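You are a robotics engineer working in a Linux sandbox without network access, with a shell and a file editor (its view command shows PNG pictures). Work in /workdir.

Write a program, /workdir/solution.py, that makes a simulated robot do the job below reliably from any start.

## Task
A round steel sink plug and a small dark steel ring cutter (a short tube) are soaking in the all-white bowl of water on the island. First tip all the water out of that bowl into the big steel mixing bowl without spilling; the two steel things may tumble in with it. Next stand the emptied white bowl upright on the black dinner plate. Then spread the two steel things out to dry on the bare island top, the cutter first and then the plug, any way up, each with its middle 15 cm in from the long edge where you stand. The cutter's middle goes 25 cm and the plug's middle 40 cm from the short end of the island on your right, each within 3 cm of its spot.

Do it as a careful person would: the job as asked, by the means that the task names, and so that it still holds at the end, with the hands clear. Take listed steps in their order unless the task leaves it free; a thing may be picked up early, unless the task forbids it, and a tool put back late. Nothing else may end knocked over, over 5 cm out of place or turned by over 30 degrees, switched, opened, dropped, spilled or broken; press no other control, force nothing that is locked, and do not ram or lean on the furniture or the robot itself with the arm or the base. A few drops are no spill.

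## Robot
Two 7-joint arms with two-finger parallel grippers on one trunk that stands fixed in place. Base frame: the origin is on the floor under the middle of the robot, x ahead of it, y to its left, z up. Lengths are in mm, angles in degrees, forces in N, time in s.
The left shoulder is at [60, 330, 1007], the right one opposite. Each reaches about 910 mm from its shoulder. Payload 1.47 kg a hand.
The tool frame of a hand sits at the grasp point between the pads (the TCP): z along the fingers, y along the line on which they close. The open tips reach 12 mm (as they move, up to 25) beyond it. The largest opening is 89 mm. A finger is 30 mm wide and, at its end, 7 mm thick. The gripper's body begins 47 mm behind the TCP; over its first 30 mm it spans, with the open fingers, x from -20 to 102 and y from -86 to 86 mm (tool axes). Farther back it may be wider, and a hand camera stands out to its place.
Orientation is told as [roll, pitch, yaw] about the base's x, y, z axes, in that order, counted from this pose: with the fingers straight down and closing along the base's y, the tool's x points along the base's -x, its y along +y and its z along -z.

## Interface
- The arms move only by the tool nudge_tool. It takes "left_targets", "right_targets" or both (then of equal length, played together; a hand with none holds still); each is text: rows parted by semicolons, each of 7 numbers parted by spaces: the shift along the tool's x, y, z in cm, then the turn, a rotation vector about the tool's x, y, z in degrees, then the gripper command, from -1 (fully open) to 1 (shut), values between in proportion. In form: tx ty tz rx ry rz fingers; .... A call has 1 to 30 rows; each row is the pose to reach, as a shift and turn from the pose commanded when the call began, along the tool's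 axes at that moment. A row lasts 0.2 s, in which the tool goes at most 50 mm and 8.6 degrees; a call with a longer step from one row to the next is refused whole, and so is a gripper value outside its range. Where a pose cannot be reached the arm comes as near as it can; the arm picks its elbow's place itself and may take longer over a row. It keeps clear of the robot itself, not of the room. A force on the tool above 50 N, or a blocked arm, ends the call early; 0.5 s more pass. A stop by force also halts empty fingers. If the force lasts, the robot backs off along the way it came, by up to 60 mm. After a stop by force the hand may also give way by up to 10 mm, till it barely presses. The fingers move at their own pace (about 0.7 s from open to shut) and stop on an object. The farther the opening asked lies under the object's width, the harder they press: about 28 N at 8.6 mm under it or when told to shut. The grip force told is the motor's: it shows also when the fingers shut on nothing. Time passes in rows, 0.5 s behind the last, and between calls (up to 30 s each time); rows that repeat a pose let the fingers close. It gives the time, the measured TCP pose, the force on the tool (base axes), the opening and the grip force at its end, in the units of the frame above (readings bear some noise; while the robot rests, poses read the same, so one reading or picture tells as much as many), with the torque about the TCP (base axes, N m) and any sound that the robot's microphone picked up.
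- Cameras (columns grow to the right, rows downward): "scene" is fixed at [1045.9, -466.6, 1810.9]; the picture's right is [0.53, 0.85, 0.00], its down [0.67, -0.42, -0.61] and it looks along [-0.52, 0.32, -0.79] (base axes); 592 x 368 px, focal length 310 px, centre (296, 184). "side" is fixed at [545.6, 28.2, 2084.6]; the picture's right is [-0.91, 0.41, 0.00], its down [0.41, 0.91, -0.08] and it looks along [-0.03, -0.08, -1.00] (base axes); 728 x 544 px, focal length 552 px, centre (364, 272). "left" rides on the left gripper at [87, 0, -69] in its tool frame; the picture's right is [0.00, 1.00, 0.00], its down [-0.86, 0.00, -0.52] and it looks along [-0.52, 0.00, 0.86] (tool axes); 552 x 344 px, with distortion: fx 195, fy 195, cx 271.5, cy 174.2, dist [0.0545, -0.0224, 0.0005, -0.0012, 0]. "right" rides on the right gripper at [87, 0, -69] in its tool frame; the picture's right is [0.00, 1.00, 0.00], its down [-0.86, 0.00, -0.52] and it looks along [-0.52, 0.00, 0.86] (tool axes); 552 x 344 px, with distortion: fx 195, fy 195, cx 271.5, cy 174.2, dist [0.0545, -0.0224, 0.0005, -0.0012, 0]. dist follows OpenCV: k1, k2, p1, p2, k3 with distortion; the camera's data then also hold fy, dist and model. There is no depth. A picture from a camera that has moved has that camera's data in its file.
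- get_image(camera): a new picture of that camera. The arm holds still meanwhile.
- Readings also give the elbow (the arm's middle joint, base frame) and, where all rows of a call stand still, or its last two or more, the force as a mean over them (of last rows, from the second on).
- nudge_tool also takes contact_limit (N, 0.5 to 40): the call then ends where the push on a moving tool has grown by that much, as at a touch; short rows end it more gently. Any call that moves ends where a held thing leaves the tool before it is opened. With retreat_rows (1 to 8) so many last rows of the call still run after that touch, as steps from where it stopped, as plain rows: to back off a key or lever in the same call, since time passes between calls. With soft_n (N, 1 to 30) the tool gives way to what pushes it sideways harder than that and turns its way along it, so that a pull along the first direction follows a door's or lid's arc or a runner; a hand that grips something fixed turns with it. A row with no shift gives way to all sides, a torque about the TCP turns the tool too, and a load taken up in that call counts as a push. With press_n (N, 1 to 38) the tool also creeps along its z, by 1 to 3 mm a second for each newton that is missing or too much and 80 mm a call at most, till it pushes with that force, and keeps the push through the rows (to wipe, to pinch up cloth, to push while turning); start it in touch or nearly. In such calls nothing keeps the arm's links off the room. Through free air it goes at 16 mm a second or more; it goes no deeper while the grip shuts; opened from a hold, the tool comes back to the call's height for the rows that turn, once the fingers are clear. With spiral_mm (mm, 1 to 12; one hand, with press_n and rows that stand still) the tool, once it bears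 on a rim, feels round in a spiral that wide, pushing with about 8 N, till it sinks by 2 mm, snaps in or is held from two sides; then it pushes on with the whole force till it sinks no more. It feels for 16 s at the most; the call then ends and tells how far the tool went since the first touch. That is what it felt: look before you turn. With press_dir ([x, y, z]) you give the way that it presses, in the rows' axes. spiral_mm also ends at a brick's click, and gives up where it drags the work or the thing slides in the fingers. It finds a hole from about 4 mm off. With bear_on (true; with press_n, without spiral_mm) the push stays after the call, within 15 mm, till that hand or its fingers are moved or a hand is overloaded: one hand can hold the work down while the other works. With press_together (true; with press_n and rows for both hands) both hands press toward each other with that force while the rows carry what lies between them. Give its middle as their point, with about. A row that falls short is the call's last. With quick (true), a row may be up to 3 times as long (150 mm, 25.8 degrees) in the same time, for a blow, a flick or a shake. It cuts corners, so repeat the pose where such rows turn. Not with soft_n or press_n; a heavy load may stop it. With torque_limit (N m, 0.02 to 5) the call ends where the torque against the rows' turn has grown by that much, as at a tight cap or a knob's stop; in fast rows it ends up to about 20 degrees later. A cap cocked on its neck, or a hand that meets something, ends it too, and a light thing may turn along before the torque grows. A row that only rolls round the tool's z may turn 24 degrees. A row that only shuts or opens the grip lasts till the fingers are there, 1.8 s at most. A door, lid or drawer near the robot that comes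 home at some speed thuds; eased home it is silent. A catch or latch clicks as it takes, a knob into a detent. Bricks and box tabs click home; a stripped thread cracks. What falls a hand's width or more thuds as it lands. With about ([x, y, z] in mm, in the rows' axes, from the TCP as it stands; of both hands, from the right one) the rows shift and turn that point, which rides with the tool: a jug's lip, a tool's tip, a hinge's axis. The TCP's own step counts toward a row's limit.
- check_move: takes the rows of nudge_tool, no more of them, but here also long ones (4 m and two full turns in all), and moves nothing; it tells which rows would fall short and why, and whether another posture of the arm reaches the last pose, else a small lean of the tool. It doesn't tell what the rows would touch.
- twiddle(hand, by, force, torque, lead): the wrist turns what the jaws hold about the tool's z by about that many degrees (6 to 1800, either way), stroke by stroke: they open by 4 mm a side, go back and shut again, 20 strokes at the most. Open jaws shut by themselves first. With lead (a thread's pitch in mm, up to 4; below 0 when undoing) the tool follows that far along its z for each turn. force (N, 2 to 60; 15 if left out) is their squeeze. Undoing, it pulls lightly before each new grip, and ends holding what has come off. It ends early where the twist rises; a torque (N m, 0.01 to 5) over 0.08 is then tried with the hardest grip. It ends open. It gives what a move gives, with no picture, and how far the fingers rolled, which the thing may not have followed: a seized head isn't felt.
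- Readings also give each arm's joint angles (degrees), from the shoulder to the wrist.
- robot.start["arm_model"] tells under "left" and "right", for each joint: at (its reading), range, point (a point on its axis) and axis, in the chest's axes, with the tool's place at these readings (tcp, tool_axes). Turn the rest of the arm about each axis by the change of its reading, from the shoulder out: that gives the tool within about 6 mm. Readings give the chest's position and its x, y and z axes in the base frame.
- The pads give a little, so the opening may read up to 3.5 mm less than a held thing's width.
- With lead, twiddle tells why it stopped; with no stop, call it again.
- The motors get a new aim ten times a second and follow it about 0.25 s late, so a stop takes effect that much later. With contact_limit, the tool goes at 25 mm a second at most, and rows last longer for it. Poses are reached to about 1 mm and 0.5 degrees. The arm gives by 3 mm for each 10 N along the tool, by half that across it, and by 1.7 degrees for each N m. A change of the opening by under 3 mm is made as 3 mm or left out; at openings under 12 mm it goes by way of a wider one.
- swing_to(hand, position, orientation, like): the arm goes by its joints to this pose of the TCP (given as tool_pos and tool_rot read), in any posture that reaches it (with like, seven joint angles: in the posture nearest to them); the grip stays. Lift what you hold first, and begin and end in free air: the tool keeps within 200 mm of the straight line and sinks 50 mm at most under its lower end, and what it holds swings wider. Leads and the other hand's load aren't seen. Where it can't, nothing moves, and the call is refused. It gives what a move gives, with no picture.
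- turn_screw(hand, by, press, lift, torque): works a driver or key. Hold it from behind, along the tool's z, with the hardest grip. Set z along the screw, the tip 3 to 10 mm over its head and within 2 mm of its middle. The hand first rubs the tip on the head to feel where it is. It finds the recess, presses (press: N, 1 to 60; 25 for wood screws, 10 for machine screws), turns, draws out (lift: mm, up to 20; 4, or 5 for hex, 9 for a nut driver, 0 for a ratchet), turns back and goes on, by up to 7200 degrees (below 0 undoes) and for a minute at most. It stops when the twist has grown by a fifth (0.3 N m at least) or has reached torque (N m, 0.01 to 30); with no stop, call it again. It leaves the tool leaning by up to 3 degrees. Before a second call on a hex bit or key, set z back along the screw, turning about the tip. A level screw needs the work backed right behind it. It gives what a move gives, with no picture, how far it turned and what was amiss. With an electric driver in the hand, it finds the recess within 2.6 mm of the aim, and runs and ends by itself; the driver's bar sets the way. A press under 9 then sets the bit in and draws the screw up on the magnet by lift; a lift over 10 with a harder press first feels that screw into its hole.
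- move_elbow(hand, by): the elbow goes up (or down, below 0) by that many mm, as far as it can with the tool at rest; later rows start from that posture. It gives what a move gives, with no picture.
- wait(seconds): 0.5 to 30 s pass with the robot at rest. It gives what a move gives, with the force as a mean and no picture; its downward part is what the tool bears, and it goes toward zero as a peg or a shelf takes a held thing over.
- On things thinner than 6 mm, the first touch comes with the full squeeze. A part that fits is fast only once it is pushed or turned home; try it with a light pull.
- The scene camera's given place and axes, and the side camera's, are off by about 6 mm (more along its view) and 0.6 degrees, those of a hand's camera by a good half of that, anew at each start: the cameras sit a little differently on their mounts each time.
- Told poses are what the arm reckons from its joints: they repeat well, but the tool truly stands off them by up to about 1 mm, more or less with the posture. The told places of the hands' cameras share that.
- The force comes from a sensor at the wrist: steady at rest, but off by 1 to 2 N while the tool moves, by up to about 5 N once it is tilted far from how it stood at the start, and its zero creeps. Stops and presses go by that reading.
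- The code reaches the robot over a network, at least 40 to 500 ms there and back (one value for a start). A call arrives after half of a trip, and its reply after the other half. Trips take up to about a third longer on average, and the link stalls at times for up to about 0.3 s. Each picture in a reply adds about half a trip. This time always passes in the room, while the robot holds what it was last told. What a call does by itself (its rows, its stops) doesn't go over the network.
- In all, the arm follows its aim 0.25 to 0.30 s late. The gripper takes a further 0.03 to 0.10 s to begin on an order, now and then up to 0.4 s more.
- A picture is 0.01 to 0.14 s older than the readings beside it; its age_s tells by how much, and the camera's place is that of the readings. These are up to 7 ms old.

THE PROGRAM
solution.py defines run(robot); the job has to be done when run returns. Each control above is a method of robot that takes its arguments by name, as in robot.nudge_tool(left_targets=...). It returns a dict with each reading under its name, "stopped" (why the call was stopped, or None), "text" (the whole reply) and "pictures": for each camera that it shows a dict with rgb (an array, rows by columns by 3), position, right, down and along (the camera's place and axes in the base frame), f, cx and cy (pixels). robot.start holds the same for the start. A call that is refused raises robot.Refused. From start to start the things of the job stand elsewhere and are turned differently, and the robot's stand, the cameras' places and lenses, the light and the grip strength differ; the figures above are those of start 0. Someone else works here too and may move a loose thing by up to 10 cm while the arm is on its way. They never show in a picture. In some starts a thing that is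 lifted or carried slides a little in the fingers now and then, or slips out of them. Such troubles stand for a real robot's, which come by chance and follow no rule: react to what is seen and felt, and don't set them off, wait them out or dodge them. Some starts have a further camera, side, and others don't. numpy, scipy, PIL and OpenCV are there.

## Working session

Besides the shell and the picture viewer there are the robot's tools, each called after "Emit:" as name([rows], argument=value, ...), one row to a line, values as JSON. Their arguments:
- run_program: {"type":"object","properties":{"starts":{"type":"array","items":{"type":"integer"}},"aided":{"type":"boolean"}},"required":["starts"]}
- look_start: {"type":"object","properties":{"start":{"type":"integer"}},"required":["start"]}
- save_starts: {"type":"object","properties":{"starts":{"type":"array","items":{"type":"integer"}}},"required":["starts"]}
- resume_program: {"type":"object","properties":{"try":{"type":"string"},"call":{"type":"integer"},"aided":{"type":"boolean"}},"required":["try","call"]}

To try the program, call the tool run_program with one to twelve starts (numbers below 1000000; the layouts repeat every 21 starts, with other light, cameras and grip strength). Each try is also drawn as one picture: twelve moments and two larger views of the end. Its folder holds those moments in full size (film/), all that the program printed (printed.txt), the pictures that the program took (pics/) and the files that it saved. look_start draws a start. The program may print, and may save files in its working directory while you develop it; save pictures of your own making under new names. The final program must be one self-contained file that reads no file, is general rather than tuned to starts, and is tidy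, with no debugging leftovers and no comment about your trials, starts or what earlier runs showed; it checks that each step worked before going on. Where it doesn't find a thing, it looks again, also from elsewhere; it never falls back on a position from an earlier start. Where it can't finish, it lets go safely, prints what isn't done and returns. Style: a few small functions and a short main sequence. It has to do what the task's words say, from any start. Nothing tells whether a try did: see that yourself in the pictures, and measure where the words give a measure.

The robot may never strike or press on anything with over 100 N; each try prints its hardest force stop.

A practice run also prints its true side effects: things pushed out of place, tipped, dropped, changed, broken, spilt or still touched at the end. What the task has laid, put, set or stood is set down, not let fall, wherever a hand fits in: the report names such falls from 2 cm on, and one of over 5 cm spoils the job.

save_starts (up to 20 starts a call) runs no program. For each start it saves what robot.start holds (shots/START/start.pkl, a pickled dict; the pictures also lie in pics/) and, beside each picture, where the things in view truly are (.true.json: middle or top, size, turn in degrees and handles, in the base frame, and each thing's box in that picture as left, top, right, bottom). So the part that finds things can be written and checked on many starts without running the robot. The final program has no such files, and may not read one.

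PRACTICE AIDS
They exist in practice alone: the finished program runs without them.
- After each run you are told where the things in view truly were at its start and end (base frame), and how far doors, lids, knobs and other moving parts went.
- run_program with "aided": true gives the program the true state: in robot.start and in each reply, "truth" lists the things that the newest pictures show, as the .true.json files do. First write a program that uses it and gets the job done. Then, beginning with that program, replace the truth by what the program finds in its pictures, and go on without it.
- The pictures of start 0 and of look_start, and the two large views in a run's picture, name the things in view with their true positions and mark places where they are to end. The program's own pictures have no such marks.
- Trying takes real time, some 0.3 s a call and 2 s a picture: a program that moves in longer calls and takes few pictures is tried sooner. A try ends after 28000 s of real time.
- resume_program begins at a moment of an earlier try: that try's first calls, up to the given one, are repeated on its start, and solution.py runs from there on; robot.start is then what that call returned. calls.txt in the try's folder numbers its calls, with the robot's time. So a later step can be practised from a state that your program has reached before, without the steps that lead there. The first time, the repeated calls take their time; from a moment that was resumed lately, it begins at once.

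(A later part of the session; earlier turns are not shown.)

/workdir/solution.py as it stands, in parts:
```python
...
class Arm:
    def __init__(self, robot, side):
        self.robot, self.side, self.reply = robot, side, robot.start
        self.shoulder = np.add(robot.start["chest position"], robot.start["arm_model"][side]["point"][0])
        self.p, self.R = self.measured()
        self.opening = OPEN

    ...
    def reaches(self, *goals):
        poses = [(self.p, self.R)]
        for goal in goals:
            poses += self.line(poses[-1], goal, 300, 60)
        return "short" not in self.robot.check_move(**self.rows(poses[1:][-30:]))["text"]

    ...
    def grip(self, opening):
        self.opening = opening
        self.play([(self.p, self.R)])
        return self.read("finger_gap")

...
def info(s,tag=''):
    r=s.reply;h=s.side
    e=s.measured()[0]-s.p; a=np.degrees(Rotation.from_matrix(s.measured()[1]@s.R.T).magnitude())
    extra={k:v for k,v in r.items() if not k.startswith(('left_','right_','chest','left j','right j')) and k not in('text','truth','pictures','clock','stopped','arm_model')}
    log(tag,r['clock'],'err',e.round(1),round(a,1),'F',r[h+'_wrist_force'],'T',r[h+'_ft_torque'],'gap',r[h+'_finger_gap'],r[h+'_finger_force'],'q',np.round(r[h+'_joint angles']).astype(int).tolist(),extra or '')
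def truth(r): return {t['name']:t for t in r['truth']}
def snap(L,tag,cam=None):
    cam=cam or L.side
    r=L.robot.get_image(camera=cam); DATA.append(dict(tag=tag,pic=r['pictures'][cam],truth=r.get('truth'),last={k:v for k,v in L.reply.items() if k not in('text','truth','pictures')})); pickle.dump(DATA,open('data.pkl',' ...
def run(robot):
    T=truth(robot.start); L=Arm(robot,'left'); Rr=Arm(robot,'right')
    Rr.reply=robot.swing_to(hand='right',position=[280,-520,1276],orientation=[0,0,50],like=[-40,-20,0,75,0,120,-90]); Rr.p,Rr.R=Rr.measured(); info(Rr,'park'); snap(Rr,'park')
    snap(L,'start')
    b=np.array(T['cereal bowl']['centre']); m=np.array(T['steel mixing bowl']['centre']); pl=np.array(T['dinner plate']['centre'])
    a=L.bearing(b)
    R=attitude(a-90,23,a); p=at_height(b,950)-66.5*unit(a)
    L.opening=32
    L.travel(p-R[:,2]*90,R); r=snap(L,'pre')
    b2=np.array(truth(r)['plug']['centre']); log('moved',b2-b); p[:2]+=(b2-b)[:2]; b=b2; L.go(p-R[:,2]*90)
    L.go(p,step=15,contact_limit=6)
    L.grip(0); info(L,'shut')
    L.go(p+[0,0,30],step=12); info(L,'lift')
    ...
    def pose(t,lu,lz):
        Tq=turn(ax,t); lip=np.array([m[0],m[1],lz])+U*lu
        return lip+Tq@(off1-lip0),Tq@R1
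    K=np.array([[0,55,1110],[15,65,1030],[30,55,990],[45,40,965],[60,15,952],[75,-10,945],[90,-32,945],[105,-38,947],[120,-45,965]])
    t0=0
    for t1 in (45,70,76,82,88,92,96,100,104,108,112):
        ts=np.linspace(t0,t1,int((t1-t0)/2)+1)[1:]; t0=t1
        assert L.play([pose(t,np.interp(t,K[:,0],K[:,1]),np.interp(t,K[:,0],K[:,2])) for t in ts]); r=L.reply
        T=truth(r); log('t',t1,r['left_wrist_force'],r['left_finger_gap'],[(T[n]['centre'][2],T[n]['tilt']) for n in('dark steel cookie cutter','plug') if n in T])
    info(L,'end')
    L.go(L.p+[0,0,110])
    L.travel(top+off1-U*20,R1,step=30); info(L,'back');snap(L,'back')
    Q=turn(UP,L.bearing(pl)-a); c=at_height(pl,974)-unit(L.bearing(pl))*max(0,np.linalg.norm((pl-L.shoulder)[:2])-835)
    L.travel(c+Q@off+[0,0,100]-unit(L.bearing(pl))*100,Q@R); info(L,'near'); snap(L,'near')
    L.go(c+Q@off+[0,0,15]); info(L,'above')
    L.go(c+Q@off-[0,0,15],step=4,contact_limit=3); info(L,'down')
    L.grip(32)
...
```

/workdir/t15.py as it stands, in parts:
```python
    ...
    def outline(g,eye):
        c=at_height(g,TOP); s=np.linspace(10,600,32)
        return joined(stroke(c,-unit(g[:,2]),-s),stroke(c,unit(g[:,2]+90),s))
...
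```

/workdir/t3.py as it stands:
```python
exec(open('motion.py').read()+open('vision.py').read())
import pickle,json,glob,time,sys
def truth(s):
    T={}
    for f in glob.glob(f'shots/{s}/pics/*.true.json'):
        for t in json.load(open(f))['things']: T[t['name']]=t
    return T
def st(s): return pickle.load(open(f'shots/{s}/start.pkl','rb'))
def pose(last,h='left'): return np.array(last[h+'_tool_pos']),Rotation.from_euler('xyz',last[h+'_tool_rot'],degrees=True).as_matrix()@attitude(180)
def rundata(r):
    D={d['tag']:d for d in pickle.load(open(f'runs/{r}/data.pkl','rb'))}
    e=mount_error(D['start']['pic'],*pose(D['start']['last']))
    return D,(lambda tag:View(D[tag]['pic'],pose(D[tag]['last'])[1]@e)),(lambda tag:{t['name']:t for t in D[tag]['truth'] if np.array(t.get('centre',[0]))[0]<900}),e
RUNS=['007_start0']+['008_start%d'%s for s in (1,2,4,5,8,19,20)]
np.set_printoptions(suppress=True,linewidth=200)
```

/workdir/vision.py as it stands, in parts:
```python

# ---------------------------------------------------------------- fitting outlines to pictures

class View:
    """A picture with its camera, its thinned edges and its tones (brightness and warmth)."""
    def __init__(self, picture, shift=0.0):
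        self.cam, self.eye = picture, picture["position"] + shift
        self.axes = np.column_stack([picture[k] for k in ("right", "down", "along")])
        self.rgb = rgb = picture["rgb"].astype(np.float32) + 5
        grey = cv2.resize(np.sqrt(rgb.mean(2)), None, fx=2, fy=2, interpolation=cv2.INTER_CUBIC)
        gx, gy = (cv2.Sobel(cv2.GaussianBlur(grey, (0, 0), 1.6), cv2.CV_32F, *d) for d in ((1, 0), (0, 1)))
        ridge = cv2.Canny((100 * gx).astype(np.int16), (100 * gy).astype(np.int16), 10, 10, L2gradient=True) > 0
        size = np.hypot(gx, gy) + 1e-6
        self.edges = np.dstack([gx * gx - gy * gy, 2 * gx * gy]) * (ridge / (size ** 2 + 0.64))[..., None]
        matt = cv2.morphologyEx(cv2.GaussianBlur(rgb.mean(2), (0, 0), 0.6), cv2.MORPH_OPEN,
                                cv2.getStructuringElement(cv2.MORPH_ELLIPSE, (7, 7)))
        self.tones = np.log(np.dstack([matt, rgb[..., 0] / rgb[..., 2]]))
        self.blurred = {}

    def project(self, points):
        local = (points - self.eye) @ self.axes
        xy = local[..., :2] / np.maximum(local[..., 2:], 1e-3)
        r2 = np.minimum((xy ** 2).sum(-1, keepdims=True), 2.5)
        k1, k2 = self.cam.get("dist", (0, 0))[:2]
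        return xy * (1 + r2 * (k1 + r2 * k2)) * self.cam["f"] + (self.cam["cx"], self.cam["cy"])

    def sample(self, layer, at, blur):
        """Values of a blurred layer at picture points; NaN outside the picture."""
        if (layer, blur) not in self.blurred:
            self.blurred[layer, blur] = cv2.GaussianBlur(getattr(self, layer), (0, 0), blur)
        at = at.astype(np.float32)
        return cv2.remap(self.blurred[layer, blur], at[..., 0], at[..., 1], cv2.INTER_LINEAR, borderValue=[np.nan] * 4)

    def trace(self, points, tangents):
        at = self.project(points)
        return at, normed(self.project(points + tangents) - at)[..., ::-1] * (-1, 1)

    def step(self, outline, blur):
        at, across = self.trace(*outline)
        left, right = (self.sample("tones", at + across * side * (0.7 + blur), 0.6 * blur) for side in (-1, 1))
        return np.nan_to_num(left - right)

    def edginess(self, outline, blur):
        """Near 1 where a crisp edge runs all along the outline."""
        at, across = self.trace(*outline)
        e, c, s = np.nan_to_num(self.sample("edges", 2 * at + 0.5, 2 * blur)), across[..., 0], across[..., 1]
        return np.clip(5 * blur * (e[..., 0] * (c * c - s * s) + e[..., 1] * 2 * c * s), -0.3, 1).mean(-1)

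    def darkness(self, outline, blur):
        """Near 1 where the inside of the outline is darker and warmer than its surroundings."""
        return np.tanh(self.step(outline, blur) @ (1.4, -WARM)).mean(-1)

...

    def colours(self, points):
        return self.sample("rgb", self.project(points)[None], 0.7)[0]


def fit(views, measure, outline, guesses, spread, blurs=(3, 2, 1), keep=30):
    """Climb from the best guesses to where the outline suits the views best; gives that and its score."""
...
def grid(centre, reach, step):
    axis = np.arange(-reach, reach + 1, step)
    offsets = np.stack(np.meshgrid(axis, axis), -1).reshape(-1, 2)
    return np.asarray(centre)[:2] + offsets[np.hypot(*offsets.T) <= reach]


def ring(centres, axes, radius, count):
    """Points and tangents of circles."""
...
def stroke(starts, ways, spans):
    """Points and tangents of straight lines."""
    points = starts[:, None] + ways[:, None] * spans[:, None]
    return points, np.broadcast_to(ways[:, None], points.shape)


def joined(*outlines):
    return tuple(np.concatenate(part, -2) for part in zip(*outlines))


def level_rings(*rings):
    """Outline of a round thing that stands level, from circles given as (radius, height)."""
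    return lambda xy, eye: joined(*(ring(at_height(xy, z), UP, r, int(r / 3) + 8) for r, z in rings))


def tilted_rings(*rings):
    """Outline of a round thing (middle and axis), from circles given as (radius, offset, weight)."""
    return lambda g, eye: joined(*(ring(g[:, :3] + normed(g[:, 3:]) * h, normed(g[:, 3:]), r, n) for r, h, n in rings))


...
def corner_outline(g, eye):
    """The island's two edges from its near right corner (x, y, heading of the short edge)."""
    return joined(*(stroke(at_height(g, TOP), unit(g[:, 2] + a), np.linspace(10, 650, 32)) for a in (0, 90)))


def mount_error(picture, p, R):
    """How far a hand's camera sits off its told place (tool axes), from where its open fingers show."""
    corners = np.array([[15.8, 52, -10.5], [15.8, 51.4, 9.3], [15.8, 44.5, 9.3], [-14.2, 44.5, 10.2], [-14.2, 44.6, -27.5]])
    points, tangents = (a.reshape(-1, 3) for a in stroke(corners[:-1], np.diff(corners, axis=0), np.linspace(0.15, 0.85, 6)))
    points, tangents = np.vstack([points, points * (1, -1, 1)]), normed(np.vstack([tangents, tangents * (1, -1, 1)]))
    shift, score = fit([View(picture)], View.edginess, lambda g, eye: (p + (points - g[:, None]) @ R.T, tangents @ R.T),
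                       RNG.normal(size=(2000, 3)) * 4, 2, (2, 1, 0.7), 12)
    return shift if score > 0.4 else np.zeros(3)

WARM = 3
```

```bash
cd /workdir && cat > motion.py <<'EOF'
"""Empty the white bowl into the mixing bowl, stand it on the plate, lay the cutter and the plug out to dry.

Lengths are in mm and angles in degrees, in the base frame. A pose is a TCP place p and tool axes R.
"""
import cv2
import numpy as np
from scipy.spatial.transform import Rotation

UP = np.array([0.0, 0.0, 1.0])
TOP = 900.0         # height of the island top
CRUISE = 1100.0     # height at which the hand passes over everything
OPEN = 89.0
RNG = np.random.default_rng(0)


class Trouble(Exception):
    """A step did not work."""


# ---------------------------------------------------------------- geometry and motion

def unit(heading):
    a = np.radians(heading)
    return np.stack([np.cos(a), np.sin(a), np.zeros_like(a)], -1)


def heading(v):
    return np.degrees(np.arctan2(v[1], v[0]))


def wrap(angle):
    return (angle + 180) % 360 - 180


def normed(v):
    return v / np.maximum(np.linalg.norm(v, axis=-1, keepdims=True), 1e-9)


def apart(a, b):
    """Distance on the level."""
    return np.linalg.norm(np.asarray(a)[..., :2] - np.asarray(b)[..., :2], axis=-1)


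def at_height(p, z):
    return np.insert(np.asarray(p, float)[..., :2], 2, z, -1)


def turn(axis, angle):
    return Rotation.from_rotvec(np.multiply(axis, angle), degrees=True).as_matrix()


def attitude(camera_heading, lean=0.0, toward=None):
    """Tool axes: fingers down, camera to one side, then the tips swung by `lean` toward a heading."""
    x = unit(camera_heading)
    swing = turn(unit((camera_heading if toward is None else toward) - 90), lean)
    return swing @ np.column_stack([x, np.cross(-UP, x), -UP])


def yaw_and_lean(R):
    """Tool axes as the camera's heading and a lean (rotation vector) that turns along with it."""
    lean = normed(np.cross(-UP, R[:, 2])) * np.degrees(np.arccos(np.clip(-R[2, 2], -1, 1)))
    yaw = heading(turn(lean, -1) @ R[:, 0])
    return yaw, turn(UP, -yaw) @ lean


class Arm:
    """One arm, with the pose and the opening last asked of it."""

    def __init__(self, robot, side):
        self.robot, self.side, self.opening = robot, side, OPEN
        self.shoulder = np.add(robot.start["chest position"], robot.start["arm_model"][side]["point"][0])
        self.settle(robot.start)
        self.mount = mount_error(robot.start["pictures"][side], self.p, self.R)

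    def read(self, name):
        return np.array(self.reply[f"{self.side}_{name}"])

    def settle(self, reply):
        self.reply = reply
        self.p = self.read("tool_pos")
        self.R = Rotation.from_euler("xyz", self.read("tool_rot"), degrees=True).as_matrix() @ attitude(180)

    def view(self, reply=None):
        reply = reply or self.robot.get_image(camera=self.side)
        return View(reply["pictures"][self.side], self.R @ self.mount)

    def bearing(self, p):
        return heading(p[:2] - self.shoulder[:2])

    def roll(self, p, R):
        """The last joint's turn, 0 to 360, from its dead spot where the camera faces the shoulder."""
        return (yaw_and_lean(R)[0] - self.bearing(p - 247 * R[:, 2]) + 180) % 360

    def line(self, start, end, step, swing):
        """Poses from start to end, eased, with the wrist turning the way that its range allows."""
        (p0, R0), (p1, R1) = start, end
        (yaw0, lean0), (yaw1, lean1) = yaw_and_lean(R0), yaw_and_lean(R1)
        roll0, roll1 = self.roll(p0, R0), self.roll(p1, R1)
        if p0 is self.p:
            joint = self.read("joint angles")[6] + 180
            roll0 = joint + wrap(roll0 - joint)
        yaw = roll1 - roll0 + wrap(yaw1 - yaw0 - roll1 + roll0)
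        size = max(np.linalg.norm(p1 - p0) / step, (abs(yaw) + np.linalg.norm(lean1 - lean0)) / swing)
        return [(p0 + (p1 - p0) * s, turn(UP, yaw0 + yaw * s) @ turn(lean0 + (lean1 - lean0) * s, 1) @ attitude(0))
                for s in (1 - np.cos(np.linspace(0, np.pi, int(1.6 * size) + 2)[1:])) / 2]

    def rows(self, poses):
        fingers = np.clip(1 - 2 * self.opening / OPEN, -1, 1)
        rows = [[*self.R.T @ (p - self.p) / 10, *Rotation.from_matrix(self.R.T @ R).as_rotvec(degrees=True), fingers]
                for p, R in poses]
        return {f"{self.side}_targets": "; ".join(" ".join(f"{v:.3f}" for v in row) for row in rows)}

    def reaches(self, *goals):
        poses = [(self.p, self.R)]
        for goal in goals:
            poses += self.line(poses[-1], goal, 300, 60)
        return "short" not in self.robot.check_move(**self.rows(poses[1:][-30:]))["text"]

    def play(self, poses, **options):
        """Run the poses; False where a touch or a block ended them."""
        for i in range(0, len(poses), 30):
            p, R = poses[i:i + 30][-1]
            self.settle(self.robot.nudge_tool(**self.rows(poses[i:i + 30]), **options))
            if self.reply["stopped"] or np.linalg.norm(self.p - p) > 8:
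                return False
            self.p, self.R = p, R
        return True

    def go(self, p, R=None, step=35.0, swing=7.0, **options):
        goal = (np.array(p, float), self.R if R is None else R)
        return self.play(self.line((self.p, self.R), goal, step, swing), **options)

    def travel(self, p, R=None, step=35.0):
        R = self.R if R is None else R
        if not (self.reaches((p, R)) and self.go(p, R, step)):
            raise Trouble(f"the hand cannot get to {np.round(p)}")

    def hop(self, p, R, height=CRUISE, step=35.0):
        """Back out along the fingers to a safe height, cross over, and come in along them."""
        if self.p[2] < height - 5:
            self.travel(backed(self.p, self.R, height), step=step)
        self.travel(backed(p, R, height), R, step)
        if p[2] < height:
            self.travel(p, step=step)

    def grip(self, opening):
        self.opening = opening
        self.play([(self.p, self.R)])
        return self.read("finger_gap")

    def holds(self):
        return self.opening == 0 and self.read("finger_gap") > 3


def backed(p, R, height):
    return p + R[:, 2] * max(0, height - p[2]) / R[2, 2]
EOF
python3 - <<'EOF'
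s=open('/workdir/vision.py').read()
a=s.index("    def step(self"); b=s.index("    def edginess")
s=s[:a]+'''    def beside(self, outline, blur):
        """The tones just outside and just inside an outline."""
        at, across = self.trace(*outline)
        return (self.sample("tones", at + across * side * (0.7 + blur), 0.6 * blur + 0.2) for side in (-1, 1))

'''+s[b:]
a=s.index("        return np.tanh(self.step(outline, blur) @"); b=s.index("    def colours")
s=s[:a]+'''        outside, inside = self.beside(outline, blur)
        return np.tanh(np.nan_to_num(outside - inside) @ (1.4, -10)).mean(-1)

'''+s[b:]
s=s.replace('''    def colours(self, points):
        return self.sample("rgb", self.project(points)[None], 0.7)[0]
''','''    def tones_at(self, points):
        return self.sample("tones", self.project(points.reshape(1, -1, 3)), 1)[0]
''').replace("self.rgb = rgb = ","rgb = ").replace("\nWARM = 3\n","")
a=s.index("    return joined(*(stroke(at_height(g, TOP)"); b=s.index("def mount_error")
s=s[:a]+'''    corner, spans = at_height(g, TOP), np.linspace(10, 600, 32)
    return joined(stroke(corner, -unit(g[:, 2]), -spans), stroke(corner, unit(g[:, 2] + 90), spans))


'''+s[b:]
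open('/workdir/vision.py','w').write(s)
EOF
cat > find.py <<'EOF'


# ---------------------------------------------------------------- finding things

WHITE_BOWL = level_rings((75.5, TOP + 69))
BOWL_ON_PLATE = level_rings((75.5, TOP + 75))
MIXING_BOWL = level_rings((129.5, TOP + 125), (122.3, TOP + 123))
UPTURNED_BOWL = level_rings((128, TOP + 3), (55, TOP + 125))
PLATE = level_rings((134, TOP + 25), (82, TOP + 10))
PLUG_KNOB_UP = tilted_rings((34.3, 0, 32), (28, 3, 16), (9, 20, 12))
PLUG_KNOB_DOWN = tilted_rings((34, 0, 32), (27.7, 5, 16), (4.8, 6, 12))
MIXING_WALL = (54, 66, 87, 100, 113, 121, 137, 138), TOP + np.array([4, 13, 36, 52, 85, 125, 125, 0])


def room_views(robot):
    return [View(robot.get_image(camera=c)["pictures"][c]) for c in ("scene", "side") if c in robot.start["pictures"]]


def aim(target, camera_heading, distance, lean=25.0):
    """The pose in which the hand's camera has the target in the middle of its picture."""
    R = attitude(camera_heading, lean)
    return target - R @ ((87, 0, -69) + distance * np.array([-0.52, 0, 0.86])), R


def look_lean(arm, place):
    return np.clip((apart(place, arm.shoulder) - 250) / 6, 8, 31)


def shade(views, outline, place):
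    """A thing's brightness against the pictures' own, and the share of it that is coloured."""
    tones = np.vstack([v.tones_at(outline(place[None], v.eye)[0]) - np.median(v.tones, (0, 1)) for v in views])
    return np.nanmedian(tones[:, 0]), np.mean(np.abs(tones[:, 1]) > 0.4)


def pick_out(views, outline, places, least, suits=lambda place: True):
    """The best place for an outline that also passes a test, with its score; None if there is none."""
    for _ in range(4):
        place, score = fit(views, View.edginess, outline, places, 4, (3, 2))
        if score >= least and suits(place):
            return place, score
        places = places[apart(places, place) > 60]
    return None, 0


def spot_dishes(views):
    """Rough places of the white bowl, the plate and the mixing bowl, and whether that is upside down."""
    def all_white(place):
        bright, coloured = shade(views, level_rings((70, TOP + 60), (68, TOP + 45), (60, TOP + 30)), place)
        return bright > 0 and coloured < 0.06

    places = grid((500, 200), 750, 8)
    white, _ = pick_out(views, WHITE_BOWL, places, 0.4, all_white)
    plate, _ = pick_out(views, PLATE, places, 0.3, lambda p: shade(views, level_rings((105, TOP + 20)), p)[0] < -0.4)
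    if white is None or plate is None:
        return None
    places = places[(apart(places, plate) > 220) & (apart(places, white) > 150)]
    (mixing, upright), (other, upturned) = (pick_out(views, o, places, 0.3) for o in (MIXING_BOWL, UPTURNED_BOWL))
    if max(upright, upturned) > 0:
        return white, plate, mixing if upright > upturned else other, upright <= upturned


def survey(arm, views):
    for place in ((500, 100), (450, -100), (450, 450), None):
        dishes = spot_dishes(views)
        if dishes:
            return dishes
        if place:
            arm.hop(*aim(at_height(place, TOP), arm.bearing(np.array(place)), 480))
            views = [arm.view()] + room_views(arm.robot)
    raise Trouble("the bowls and the plate were not all found")


def locate(arm, outline, near, least):
    """Where a round thing stands now, up to 130 mm from where it was; the hand shifts if its view is poor."""
    for shift in ((0, 0, 0), (0, 0, 40), (-50, 0, 30)):
        if any(shift):
            arm.travel(arm.p + turn(UP, arm.bearing(arm.p)) @ shift, step=25)
        close = arm.view()
        rough, _ = fit([close] + room_views(arm.robot), View.edginess, outline, grid(near, 130, 5), 3, (3, 2))
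        place, score = fit([close], View.edginess, outline, grid(rough, 16, 2), 1, (2, 1))
        if score >= least:
            return place
    raise Trouble(f"lost sight of the dish that stood at {np.round(near)}")


def find_corner(views, bare, guesses):
    """The island's near right corner: where the tone of the top, as it is around a given place, ends."""
    tops = {v: np.nanmedian(v.tones_at(ring(at_height(bare, TOP), UP, 130, 48)[0]), 0) for v in views}

    def border(view, outline, blur):
        outside, inside = (np.exp(-np.linalg.norm((tones - tops[view]) / (0.5, 0.1), axis=-1))
                           for tones in view.beside(outline, blur))
        return np.nan_to_num(inside - outside).mean(-1)

    return fit(views, border, corner_outline, guesses, (8, 8, 1), (6, 4, 2, 1))


def drying_spots(arm, views, bare):
    """The spots for the cutter and the plug, once two looks agree on the island's corner."""
    def spot(corner, along):
        return at_height(corner, TOP) + 150 * unit(corner[2]) + along * unit(corner[2] + 90)

    guesses = np.array([[*xy, a] for a in np.arange(-60, 61, 4.0) for xy in grid((350, -350), 480, 20)])
    corner, _ = find_corner(views, bare, guesses)
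    for along, swing in ((330, -25), (400, 0), (300, -45), (360, 15)):
        target = (spot(corner, along) + at_height(bare, TOP)) / 2
        arm.hop(*aim(target, arm.bearing(target) + swing, 430, 28))
        before, (corner, score) = corner, find_corner([arm.view()], bare, guesses)
        if score > 0.12 and apart(corner, before) < 35 and abs(corner[2] - before[2]) < 3:
            return spot(corner, 250), spot(corner, 400)
    raise Trouble("the island's corner was not found")


def ground(points, mixing):
    """Height of the mixing bowl's inside, or of the island, under points."""
    return np.interp(apart(points, mixing) + 2, *MIXING_WALL)


def spot_steel(views, place, reach, mixing):
    """Cutter and plug near a place, as far as they show: middle (of the plug's disc) and axis (toward its knob)."""
    def search(measure, outline, low, high, up):
        xy = place[:2] + RNG.permutation(grid((0, 0), reach, 0.8))
        guesses = np.hstack([at_height(xy, ground(xy, mixing) + RNG.uniform(low, high, len(xy))),
                             normed(RNG.normal(size=(len(xy), 3)) + up * UP)])
        g, score = fit(views, measure, outline, guesses, (2.5, 2.5, 3, 0.15, 0.15, 0.15), (4, 3, 2, 1))
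        return score, np.append(g[:3], normed(g[3:]))

    found = {"cutter": search(View.darkness, cutter_outline, 8, 20, 0),
             "plug": max(search(View.edginess, PLUG_KNOB_UP, 2, 30, 2),
                         search(View.edginess, PLUG_KNOB_DOWN, 12, 35, -2), key=lambda result: result[0])}
    return {name: g for name, (score, g) in found.items() if score > 0.48}


def inspect(arm, place, mixing, reach=65):
    """Look at a place from three sides, close up."""
    way = arm.bearing(place)
    p, R = aim(at_height(place, TOP + 10), way, 215, min(look_lean(arm, place), 25))
    arm.hop(p - 20 * unit(way), R, CRUISE - 20)
    views = [arm.view()]
    for side in (90, -90):
        arm.travel(p + 42 * unit(way + side))
        views.append(arm.view())
    return spot_steel(views, place, reach, mixing)


def watch_mixing_bowl(arm, near):
    arm.hop(*aim(at_height(near, TOP), arm.bearing(near), 310, min(look_lean(arm, near), 25)))
    return locate(arm, MIXING_BOWL, near, 0.35)
EOF
cat > task.py <<'EOF'


# ---------------------------------------------------------------- the white bowl

# the pouring lip's path: tilt, distance past the mixing bowl's middle, height over the island
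LIP_PATH = np.array([[0, 55, 225], [15, 65, 130], [30, 55, 90], [45, 40, 65], [60, 15, 52], [75, -10, 45],
                     [90, -32, 45], [105, -38, 47], [120, -45, 65]])


def bowl_pose(foot, way, tilt=0.0, pivot=(0, 0, 0)):
    """The hand's pose on the white bowl, which faces `way` from the hand and is tipped about a point of its own."""
    tip = turn(UP, way) @ turn((0, 1, 0), tilt)
    return foot + turn(UP, way) @ pivot + tip @ np.subtract((-66.5, 0, 50), pivot), tip @ attitude(-90, 23, 0)


def take_bowl(arm, place, outline=WHITE_BOWL, floor=TOP):
    """Pinch the white bowl's near wall and lift it; gives the place where it stood."""
    for _ in range(5):
        arm.opening = 32
        p, R = bowl_pose(at_height(place, floor), arm.bearing(place))
        arm.hop(p - 90 * R[:, 2], R, CRUISE if apart(arm.p, p) > 150 else 0)
        before, place = place, locate(arm, outline, place, 0.45)
        if apart(before, place) > 25:
            continue
        p, R = bowl_pose(at_height(place, floor), arm.bearing(place))
        arm.travel(p - 60 * R[:, 2], R)
        if arm.go(p, step=8, contact_limit=5) and 8 < arm.grip(0) < 20:
            arm.travel(p + 25 * UP, step=8)
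            if arm.holds():
                return place
        arm.grip(32)
        arm.travel(arm.p - 80 * arm.R[:, 2])
    raise Trouble("the white bowl could not be taken")


def bowl_is_empty(arm):
    """Whether the inside of the held bowl shows white all over."""
    p, R = bowl_pose(np.zeros(3), 0.0)
    inside = np.vstack([ring(z * UP, UP, r, 40)[0] for r, z in ((15, 9), (30, 12), (45, 22), (55, 34), (63, 48))])
    bright = arm.view().tones_at(arm.p + (inside[inside[:, 0] > 10] - p) @ R @ arm.R.T)[:, 0]
    return np.mean(bright < np.nanmedian(bright) - 0.6) < 0.03


def pour(arm, mixing):
    """Tip the held bowl out low inside the mixing bowl; gives that bowl's place."""
    def pose(tilt, rise=0.0):
        past, height = (np.interp(tilt, LIP_PATH[:, 0], LIP_PATH[:, k]) for k in (1, 2))
        way = arm.bearing(mixing) + 90
        return bowl_pose(at_height(mixing, TOP + height + rise - 68) + (past - 75) * unit(way), way, tilt, (75, 0, 68))

    arm.travel(at_height(arm.p, pose(0)[0][2]), step=25)
    for _ in range(3):
        arm.travel(*pose(0), step=30)
        before, mixing = mixing, locate(arm, MIXING_BOWL, mixing, 0.13)
        if apart(before, mixing) < 25:
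            break
    for last in (112, 120, 120):
        arm.travel(*pose(0), step=20)
        tipped = arm.holds() and arm.play([pose(tilt) for tilt in [*np.arange(2, last, 2.0)] + [last] * 8])
        arm.travel(at_height(arm.p, max(arm.p[2], pose(last, 110)[0][2])), step=20)
        empty = tipped and arm.holds() and bowl_is_empty(arm)
        arm.travel(*pose(0), step=30)
        if empty:
            return mixing
    raise Trouble("the white bowl did not come empty")


def set_bowl_down(arm, place, floor):
    """Stand the held bowl at a place. At the end of the arm's reach its near edge goes down first."""
    way, beyond = arm.bearing(place), max(0, apart(place, arm.shoulder) - 818)
    tilt = np.clip((beyond - 10) / 5.3, 0, 11)
    foot = at_height(place, floor) - (beyond - 5.3 * tilt) * unit(way)
    p, R = bowl_pose(foot, way, -tilt, (-33, 0, 0))
    arm.travel(p + 25 * UP, R, step=25)
    lower(arm, p[2] - 10)
    arm.grip(22)
    arm.grip(32)
    arm.travel(arm.p - 80 * arm.R[:, 2], step=15)


def stand_on_plate(arm, plate):
    for _ in range(3):
        for _ in range(3):
            way = arm.bearing(plate)
            arm.travel(*bowl_pose(at_height(plate, TOP + 140) - 110 * unit(way), way), step=30)
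            before, plate = plate, locate(arm, PLATE, plate, 0.13)
            if apart(before, plate) < 40:
                break
        if not arm.holds():
            break
        set_bowl_down(arm, plate, TOP + 6)
        bowl = locate(arm, BOWL_ON_PLATE, plate, 0.45)
        if apart(bowl, plate) < 45:
            return
        take_bowl(arm, bowl, BOWL_ON_PLATE, TOP + 6)
    raise Trouble("the white bowl is not on the plate")


def lower(arm, lowest):
    """Go straight down till something touches."""
    arm.go(at_height(arm.p, lowest), step=3, contact_limit=3)


# ---------------------------------------------------------------- the cutter and the plug

SOLIDS = {"cutter": [(10, 0, 15)], "plug": [(34, 0, 4), (10, 12, 11)]}  # cylinders: radius, offset, half length


def distance(points, name, g):
    """How far points are from the cutter or the plug."""
    along = (points - g[:3]) @ g[3:]
    radial = np.linalg.norm(points - g[:3] - along[..., None] * g[3:], axis=-1)
    return np.min([np.maximum(radial - r, np.abs(along - h) - half) for r, h, half in SOLIDS[name]], 0)


def middle(name, g):
    return g[:3] + (9.5 if name == "plug" else 0) * g[3:]


def tip_reach(opening):
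    return np.sqrt(55 ** 2 - (opening / 2 - 9) ** 2) - 30


def hand_points(opening):
    """Points on the fingers, the gripper's body and its camera, in tool axes."""
    finger = [(x, opening / 2 + out, tip_reach(opening) - back) for x in np.linspace(-15, 15, 5)
              for out, back in ((0, 0), (7, 0), (0, 8), (7, 8), (0, 16), (9, 20), (24, 38), (46, 58))]
    half = np.array(finger + [(-42, 62, -90), (42, 62, -90), (108, 28, -42), (108, 28, -95), (70, 28, -42)])
    return np.vstack([half, half * (1, -1, 1)])


def way_out(R):
    """The way nearest to straight up that lies in the plane of the pads."""
    return normed(UP - R[:, 1] * R[2, 1])


def random_grasp(name, g):
    """A grasp: pose, the width held, and how well the pads cover the thing."""
    camera, axis = RNG.uniform(0, 360), g[3:]
    R = attitude(camera, RNG.uniform(0, 35), camera + RNG.uniform(-70, 70))
    if name == "cutter" and abs(R[:, 1] @ axis) > 0.7:
        centre, width, y = g[:3], 30, axis * np.sign(R[:, 1] @ axis)
    else:
        centre, width = (g[:3], 20) if name == "cutter" else (g[:3] + 18 * axis, 19) if axis[2] > 0 else (g[:3], 68)
        y = normed(R[:, 1] - axis * (R[:, 1] @ axis))
    z = normed(R[:, 2] - y * (R[:, 2] @ y))
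    R = np.column_stack([np.cross(y, z), y, z])
    aside, deep = RNG.uniform(-7, 7), RNG.uniform(3, 12)
    return centre + R @ (aside, 0, deep - tip_reach(width)), R, width, 0.4 * deep - 0.15 * abs(aside)


def lay_lean(arm, name, g, R, spot):
    """The lean that sets a thing down level from this grasp, and the nearest one that reaches the spot."""
    down = R.T @ (-UP if name == "cutter" else -g[3:] * np.sign(g[5]))
    level = np.degrees(np.arctan2(-down[0], down[2]))
    return level, np.clip(level, np.clip((apart(spot, arm.shoulder) - 600) / 5, 0, 35), 35)


def plan_grasp(arm, name, seen, mixing, spot):
    """The grasp that keeps the hand clearest of the bowl and the other thing; None if all are blocked."""
    g, options = seen[name], []
    for _ in range(3000):
        p, R, width, cover = random_grasp(name, g)
        if R[2, 2] > -0.72 or not 35 < arm.roll(p, R) < 325 or not 170 < apart(p - 247 * R[:, 2], arm.shoulder) < 640:
            continue
        points = p + np.vstack([hand_points(width + 16), hand_points(width)]) @ R.T
        room = [np.min(points[:, 2] - ground(points, mixing)) + 1]
        room += [distance(np.vstack([points, points + 14 * way_out(R)]), other, seen[other]).min()
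                 for other in seen if other != name]
        if width == 19:
            room.append(np.min((points - g[:3]) @ g[3:]) - 4)
        level, lean = lay_lean(arm, name, g, R, spot)
        if min(room) > 0:
            options.append((min(*room, 4) + cover - 0.06 * abs(level - lean) + 6 * -R[2, 2], p, R, width))
    for _, p, R, width in sorted(options, key=lambda option: -option[0])[:10]:
        if arm.reaches((at_height(p, CRUISE), R), (p, R)):
            return p, R, width


def covered(seen):
    """Whether the plug lies in the way of lifting the cutter."""
    if "plug" not in seen or "cutter" not in seen:
        return "plug" in seen
    g = seen["cutter"]
    above = g[:3] + np.linspace(-14, 14, 5)[:, None, None] * g[3:] + np.arange(12, 45, 4)[:, None] * UP
    return distance(above, "plug", seen["plug"]).min() < 6


def pick(arm, p, R, width):
    """Close on a thing and lift it a little; whether it came along."""
    clear = p + 35 * way_out(R)
    arm.travel(at_height(arm.p, max(arm.p[2], CRUISE - 30)))
    arm.opening = width + 16
    arm.travel(at_height(clear, CRUISE - 30), R)
    if arm.go(clear, step=20, contact_limit=5):
        if not arm.go(p, step=4, contact_limit=3):
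            arm.go(arm.p + 2 * way_out(R))
        if np.linalg.norm(arm.p - p) < 9 and not width - 8 < arm.grip(0) < width + 14:
            arm.grip(width + 16)
        arm.go(clear, step=8)
    return arm.holds()


def release(arm):
    arm.grip(min(OPEN, arm.read("finger_gap") + 18))
    arm.travel(arm.p + 40 * way_out(arm.R), step=10)


def move_plug_aside(arm, seen, mixing):
    """Lay the plug across the mixing bowl's floor from the cutter."""
    plug = seen["plug"]
    grasp = plan_grasp(arm, "plug", seen, mixing, mixing)
    if grasp and pick(arm, *grasp):
        away = unit(heading(mixing - seen.get("cutter", plug)[:2]))
        shift = at_height(mixing, 0) + 30 * away - at_height(plug, 0)
        arm.go(at_height(grasp[0] + shift, arm.p[2]), step=8, contact_limit=4)
        lower(arm, TOP + 20)
        release(arm)


def carry_out(arm, name, g, grasp, spot):
    """Take the held thing to its spot and set it down, unless it is lost on the way."""
    p, R, _ = grasp
    lay = attitude(arm.bearing(spot), lay_lean(arm, name, g, R, spot)[1])
    above = at_height(spot - lay @ R.T @ (middle(name, g) - p), TOP + 70)
    arm.travel(at_height(arm.p, CRUISE), step=25)
    if arm.holds():
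        arm.hop(above, lay, step=30)
    if arm.holds():
        lower(arm, TOP + 15)
        release(arm)


def lay_out(arm, name, spot, mixing):
    """Bring a steel thing to its spot from wherever it is, till it is seen there; gives the mixing bowl's place."""
    places = [mixing]
    for _ in range(12):
        places = places or [mixing, spot] + [mixing + (spot[:2] - mixing) * share for share in (0.75, 0.5)]
        place, arm.opening = places.pop(0), OPEN
        inside = apart(place, mixing) < 100
        arm.travel(at_height(arm.p, max(arm.p[2], 1040)))
        if inside:
            place = mixing = watch_mixing_bowl(arm, mixing)
        seen = inspect(arm, place, mixing, 65 if inside else 110)
        if name in seen and apart(middle(name, seen[name]), spot) < 17:
            return mixing
        grasp = name in seen and plan_grasp(arm, name, seen, mixing, spot)
        if inside and name == "cutter" and "plug" in seen and (covered(seen) or not grasp):
            move_plug_aside(arm, seen, mixing)
            places = [mixing]
        elif grasp:
            places = [place]
            if pick(arm, *grasp):
                carry_out(arm, name, seen[name], grasp, spot)
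                places = [arm.p[:2] if apart(arm.p, spot) > 100 else spot[:2]]
    raise Trouble(f"the {name} is not on its spot")


# ---------------------------------------------------------------- the job

def run(robot):
    arm, other = Arm(robot, "left"), Arm(robot, "right")
    views = [arm.view(robot.start), other.view(robot.start)] + room_views(robot)
    robot.swing_to(hand="right", position=[280, -520, 1276], orientation=[0, 0, 50], like=[-40, -20, 0, 75, 0, 120, -90])
    white, plate, mixing, upturned = survey(arm, views)
    if upturned:
        raise Trouble("upturned")
    mixing = watch_mixing_bowl(arm, mixing)
    bare = take_bowl(arm, white)
    mixing = pour(arm, mixing)
    stand_on_plate(arm, plate)
    cutter_spot, plug_spot = drying_spots(arm, views, bare)
    mixing = lay_out(arm, "cutter", cutter_spot, mixing)
    mixing = lay_out(arm, "plug", plug_spot, mixing)
    arm.travel(backed(arm.p, arm.R, CRUISE + 50))
EOF
cat > dev.py <<'EOF'


import pickle,time,traceback
np.set_printoptions(suppress=True,linewidth=200,precision=2)
DATA=[]; STATE={'n':0,'truth':{},'clock':0}
def log(*a):
    with open('log.txt','a') as f: print('%3d %5.1f'%(STATE['n'],STATE['clock']),*a,file=f)
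def short(x):
    if isinstance(x,np.ndarray): return str(x.round(2 if x.size==6 else 1)) if x.size<8 else 'R(y%.0f l%.0f)'%(yaw_and_lean(x)[0],np.linalg.norm(yaw_and_lean(x)[1])) if x.shape==(3,3) else '.'
    if isinstance(x,(tuple,list)): return '('+' '.join(short(i) for i in x)+')'
    if isinstance(x,dict): return '{'+' '.join(k+':'+short(v) for k,v in x.items())+'}'
    if isinstance(x,(float,np.floating)): return '%.2f'%x
    if isinstance(x,(str,int,bool,np.bool_,type(None))): return str(x)
    return '.'
NAMES={'cereal bowl':'W','steel mixing bowl':'M','dinner plate':'P','dark steel cookie cutter':'C','plug':'G'}
def tr(): return ' '.join('%s%s/%d'%(NAMES[n],[int(v) for v in t['centre']],t['tilt']) for n,t in STATE['truth'].items())
class Spy:
    def __init__(s,r): s.r=r; s.start=r.start; s.Refused=r.Refused; s.note(r.start)
    def note(s,o):
        STATE['clock']=o.get('clock',STATE['clock'])
        for t in o.get('truth') or []:
            if t['name'] in NAMES and t['centre'][0]<1150 and (t['name'] not in STATE['truth'] or np.linalg.norm(np.subtract(t['centre'],STATE['truth'][t['name']]['centre']))<700): STATE['truth'][t['name']]=t
    def __getattr__(s,name):
        def call(**k):
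            o=getattr(s.r,name)(**k); STATE['n']+=1; s.note(o)
            if name=='check_move':
                if 'short' in o['text']: log('   check:',o['text'][:200].replace('\n',' '))
            elif name=='get_image': DATA.append(dict(n=STATE['n'],cam=k['camera'],pic=o['pictures'][k['camera']],truth=dict(STATE['truth'])))
            else:
                extra={a[:60]:str(v)[:70] for a,v in o.items() if not a.startswith(('left_','right_','chest')) and a not in('text','truth','pictures','clock','stopped','arm_model')}
                h='right' if 'right_targets' in k or k.get('hand')=='right' else 'left'
                log('     ',np.round(o[h+'_tool_pos']).astype(int),'F',o[h+'_wrist_force'],'gap',o[h+'_finger_gap'],'q',np.round(o[h+'_joint angles']).astype(int).tolist(),extra or '')
            return o
        return call
def spy(name,args=False):
    f=globals()[name]
    def g(*a,**k):
        if args: log('>',name,short(a),tr())
        o=f(*a,**k); log('<',name,short(o),'' if name=='fit' else tr()); return o
    globals()[name]=g
for n in('fit','locate','spot_dishes','shade','drying_spots','spot_steel','plan_grasp','covered','bowl_is_empty'): spy(n)
for n in('take_bowl','pour','set_bowl_down','pick','move_plug_aside','carry_out','lay_out','release'): spy(n,True)
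for n in('right_mixing_bowl','let_go'):
    if n in globals(): spy(n,True)
_run=run
def run(robot):
    try: _run(Spy(robot))
    except Exception: log(traceback.format_exc()); print(traceback.format_exc()[-300:])
    finally:
        pickle.dump(DATA,open('data.pkl','wb')); log('END',tr())
EOF
cat > mk.sh <<'EOF'
cat motion.py vision.py find.py task.py $@ > solution.py
EOF
sh mk.sh dev.py; python3 - <<'EOF'
import os; os.chdir('/workdir')
exec(open('t3.py').read()); exec(open('find.py').read())
for s in range(40):
    d=st(s);T=truth(s); t0=time.time()
    V=[View(d['pictures'][h],pose(d,h)[1]@mount_error(d['pictures'][h],*pose(d,h))) for h in('left','right')]+[View(d['pictures'][c]) for c in ('scene','side')[:1+s%2]]
    r=spot_dishes(V)
    print(s,r and [int(apart(a,T[n]['centre'])) for a,n in zip(r,('cereal bowl','dinner plate','steel mixing bowl'))],r and r[3],round(time.time()-t0,1),end=' | ')
EOF
```

```text
0 [6, 10, 5] False 7.4 | 1 [0, 1, 1] False 9.9 | 2 [1, 4, 3] False 4.4 | 3 [2, 5, 3] False 9.7 | 4 [1, 2, 0] False 7.3 | 5 [7, 4, 8] False 9.9 | 6 [2, 4, 3] False 4.5 | 7 [1, 1, 4] False 9.9 | 8 [4, 2, 3] False 7.3 | 9 [3, 5, 5] False 9.9 | 10 [5, 6, 4] False 7.1 | 11 [1, 1, 4] True 10.7 | 12 [3, 8, 9] False 7.1 | 13 [8, 9, 7] False 9.5 | 14 [6, 4, 4] False 7.4 | 15 [5, 4, 4] False 9.7 | 16 [1, 3, 3] False 7.1 | 17 [3, 5, 4] False 9.8 | 18 [3, 18, 14] False 7.3 | 19 [3, 5, 2] False 9.8 | 20 [7, 7, 10] False 4.3 | 21 [5, 4, 5] False 9.9 | 22 [3, 5, 4] False 7.7 | 23 [1, 0, 0] False 10.4 | 24 [4, 12, 3] False 7.7 | 25 [6, 9, 9] False 10.0 | 26 [2, 2, 7] False 7.7 | 27 [3, 4, 1] False 9.7 | 28 [4, 9, 2] False 7.3 | 29 [2, 8, 3] False 9.8 | 30 [0, 3, 1] False 7.4 | 31 [1, 3, 3] False 9.3 | 32 [5, 7, 6] True 7.9 | 33 [2, 2, 2] False 9.1 | 34 [2, 4, 3] False 6.8 |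 35 [3, 2, 4] False 9.2 | 36 [7, 8, 1] False 7.1 | 37 [4, 2, 2] False 9.4 | 38 [1, 5, 2] False 6.8 | 39 [1, 2, 3] False 9.1 | 
```

Emit:
run_program(starts=[0,4], aided=true)

```text
start 0: the program ran to its end; ended at 715 s after 443 calls; force stops 0; side effects: none; picture: runs/009_start0/film.png
truly, at the start (base frame, mm): cereal bowl middle [610.0, -30.0, 934.0], turned -90.0 degrees; steel mixing bowl middle [516.0, 305.0, 962.0], turned -73.0 degrees; dinner plate middle [830.0, -100.0, 912.0], turned -90.0 degrees; dark steel cookie cutter middle [610.0, -52.0, 930.0], turned -90.0 degrees; concrete island top top [814.0, 630.0, 900.0], turned -90.0 degrees; plug middle [610.0, -30.0, 921.0], turned -90.0 degrees
truly, at the end (base frame, mm): cereal bowl middle [820.0, -91.0, 940.0], turned -86.0 degrees; steel mixing bowl middle [530.0, 286.0, 962.0], turned -72.0 degrees; dinner plate middle [830.0, -100.0, 912.0], turned -90.0 degrees; dark steel cookie cutter middle [552.0, -229.0, 910.0], turned -48.0 degrees; concrete island top top [814.0, 630.0, 900.0], turned -90.0 degrees; plug middle [511.0, 306.0, 921.0], turned 25.0 degrees; teaspoon middle [790.0, 140.0, 907.0], turned -10.0 degrees; brown boiled egg middle [870.0, 516.0, 946.0], turned 112.0 degrees; small glass dish middle [929.0, 425.0, 940.0], turned -90.0 degrees
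truly, parts that move: top right island unit pan drawer slides from 0 (shut) to 685 (open) mm: 0 at the start, 0 to 0 on the way, 0 at the end; middle right island unit pan drawer slides from 0 (shut) to 685 (open) mm: 0 at the start, 0 to 0 on the way, 0 at the end
out(arm, "cutter", cutter_spot, mixing)
  File "solution.py", line 753, in g
    o=f(*a,**k); log('<',name,short(o),'' if name=='fit' else tr()); return o
  File "solution.py", line 695, in lay_out
    raise Trouble(f"the {name} is not on its spot")
<run_path>.Trouble: the cutter is not on its spot

start 4: the program ran to its end; ended at 16 s after 4 calls; force stops 0; side effects: none; picture: runs/009_start4/film.png
truly, at the start (base frame, mm): cereal bowl middle [560.0, 70.0, 934.0], turned -90.0 degrees; steel mixing bowl middle [464.0, 406.0, 962.0], turned 171.0 degrees; dinner plate middle [780.0, 0.0, 912.0], turned -90.0 degrees; dark steel cookie cutter middle [560.0, 48.0, 930.0], turned -90.0 degrees; concrete island top top [764.0, 730.0, 900.0], turned -90.0 degrees; plug middle [560.0, 70.0, 921.0], turned -90.0 degrees
truly, at the end (base frame, mm): cereal bowl middle [560.0, 70.0, 934.0], turned -90.0 degrees; steel mixing bowl middle [464.0, 406.0, 962.0], turned 171.0 degrees; dinner plate middle [780.0, 0.0, 912.0], turned -90.0 degrees; dark steel cookie cutter middle [560.0, 48.0, 930.0], turned -90.0 degrees; concrete island top top [764.0, 730.0, 900.0], turned -90.0 degrees; plug middle [560.0, 70.0, 921.0], turned -90.0 degrees
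^^
  File "solution.py", line 142, in hop
    self.travel(backed(p, R, height), R, step)
    ~~~~~~~~~~~^^^^^^^^^^^^^^^^^^^^^^^^^^^^^^^
  File "solution.py", line 136, in travel
    raise Trouble(f"the hand cannot get to {np.round(p)}")
<run_path>.Trouble: the hand cannot get to [ 448.  401. 1110.]
```

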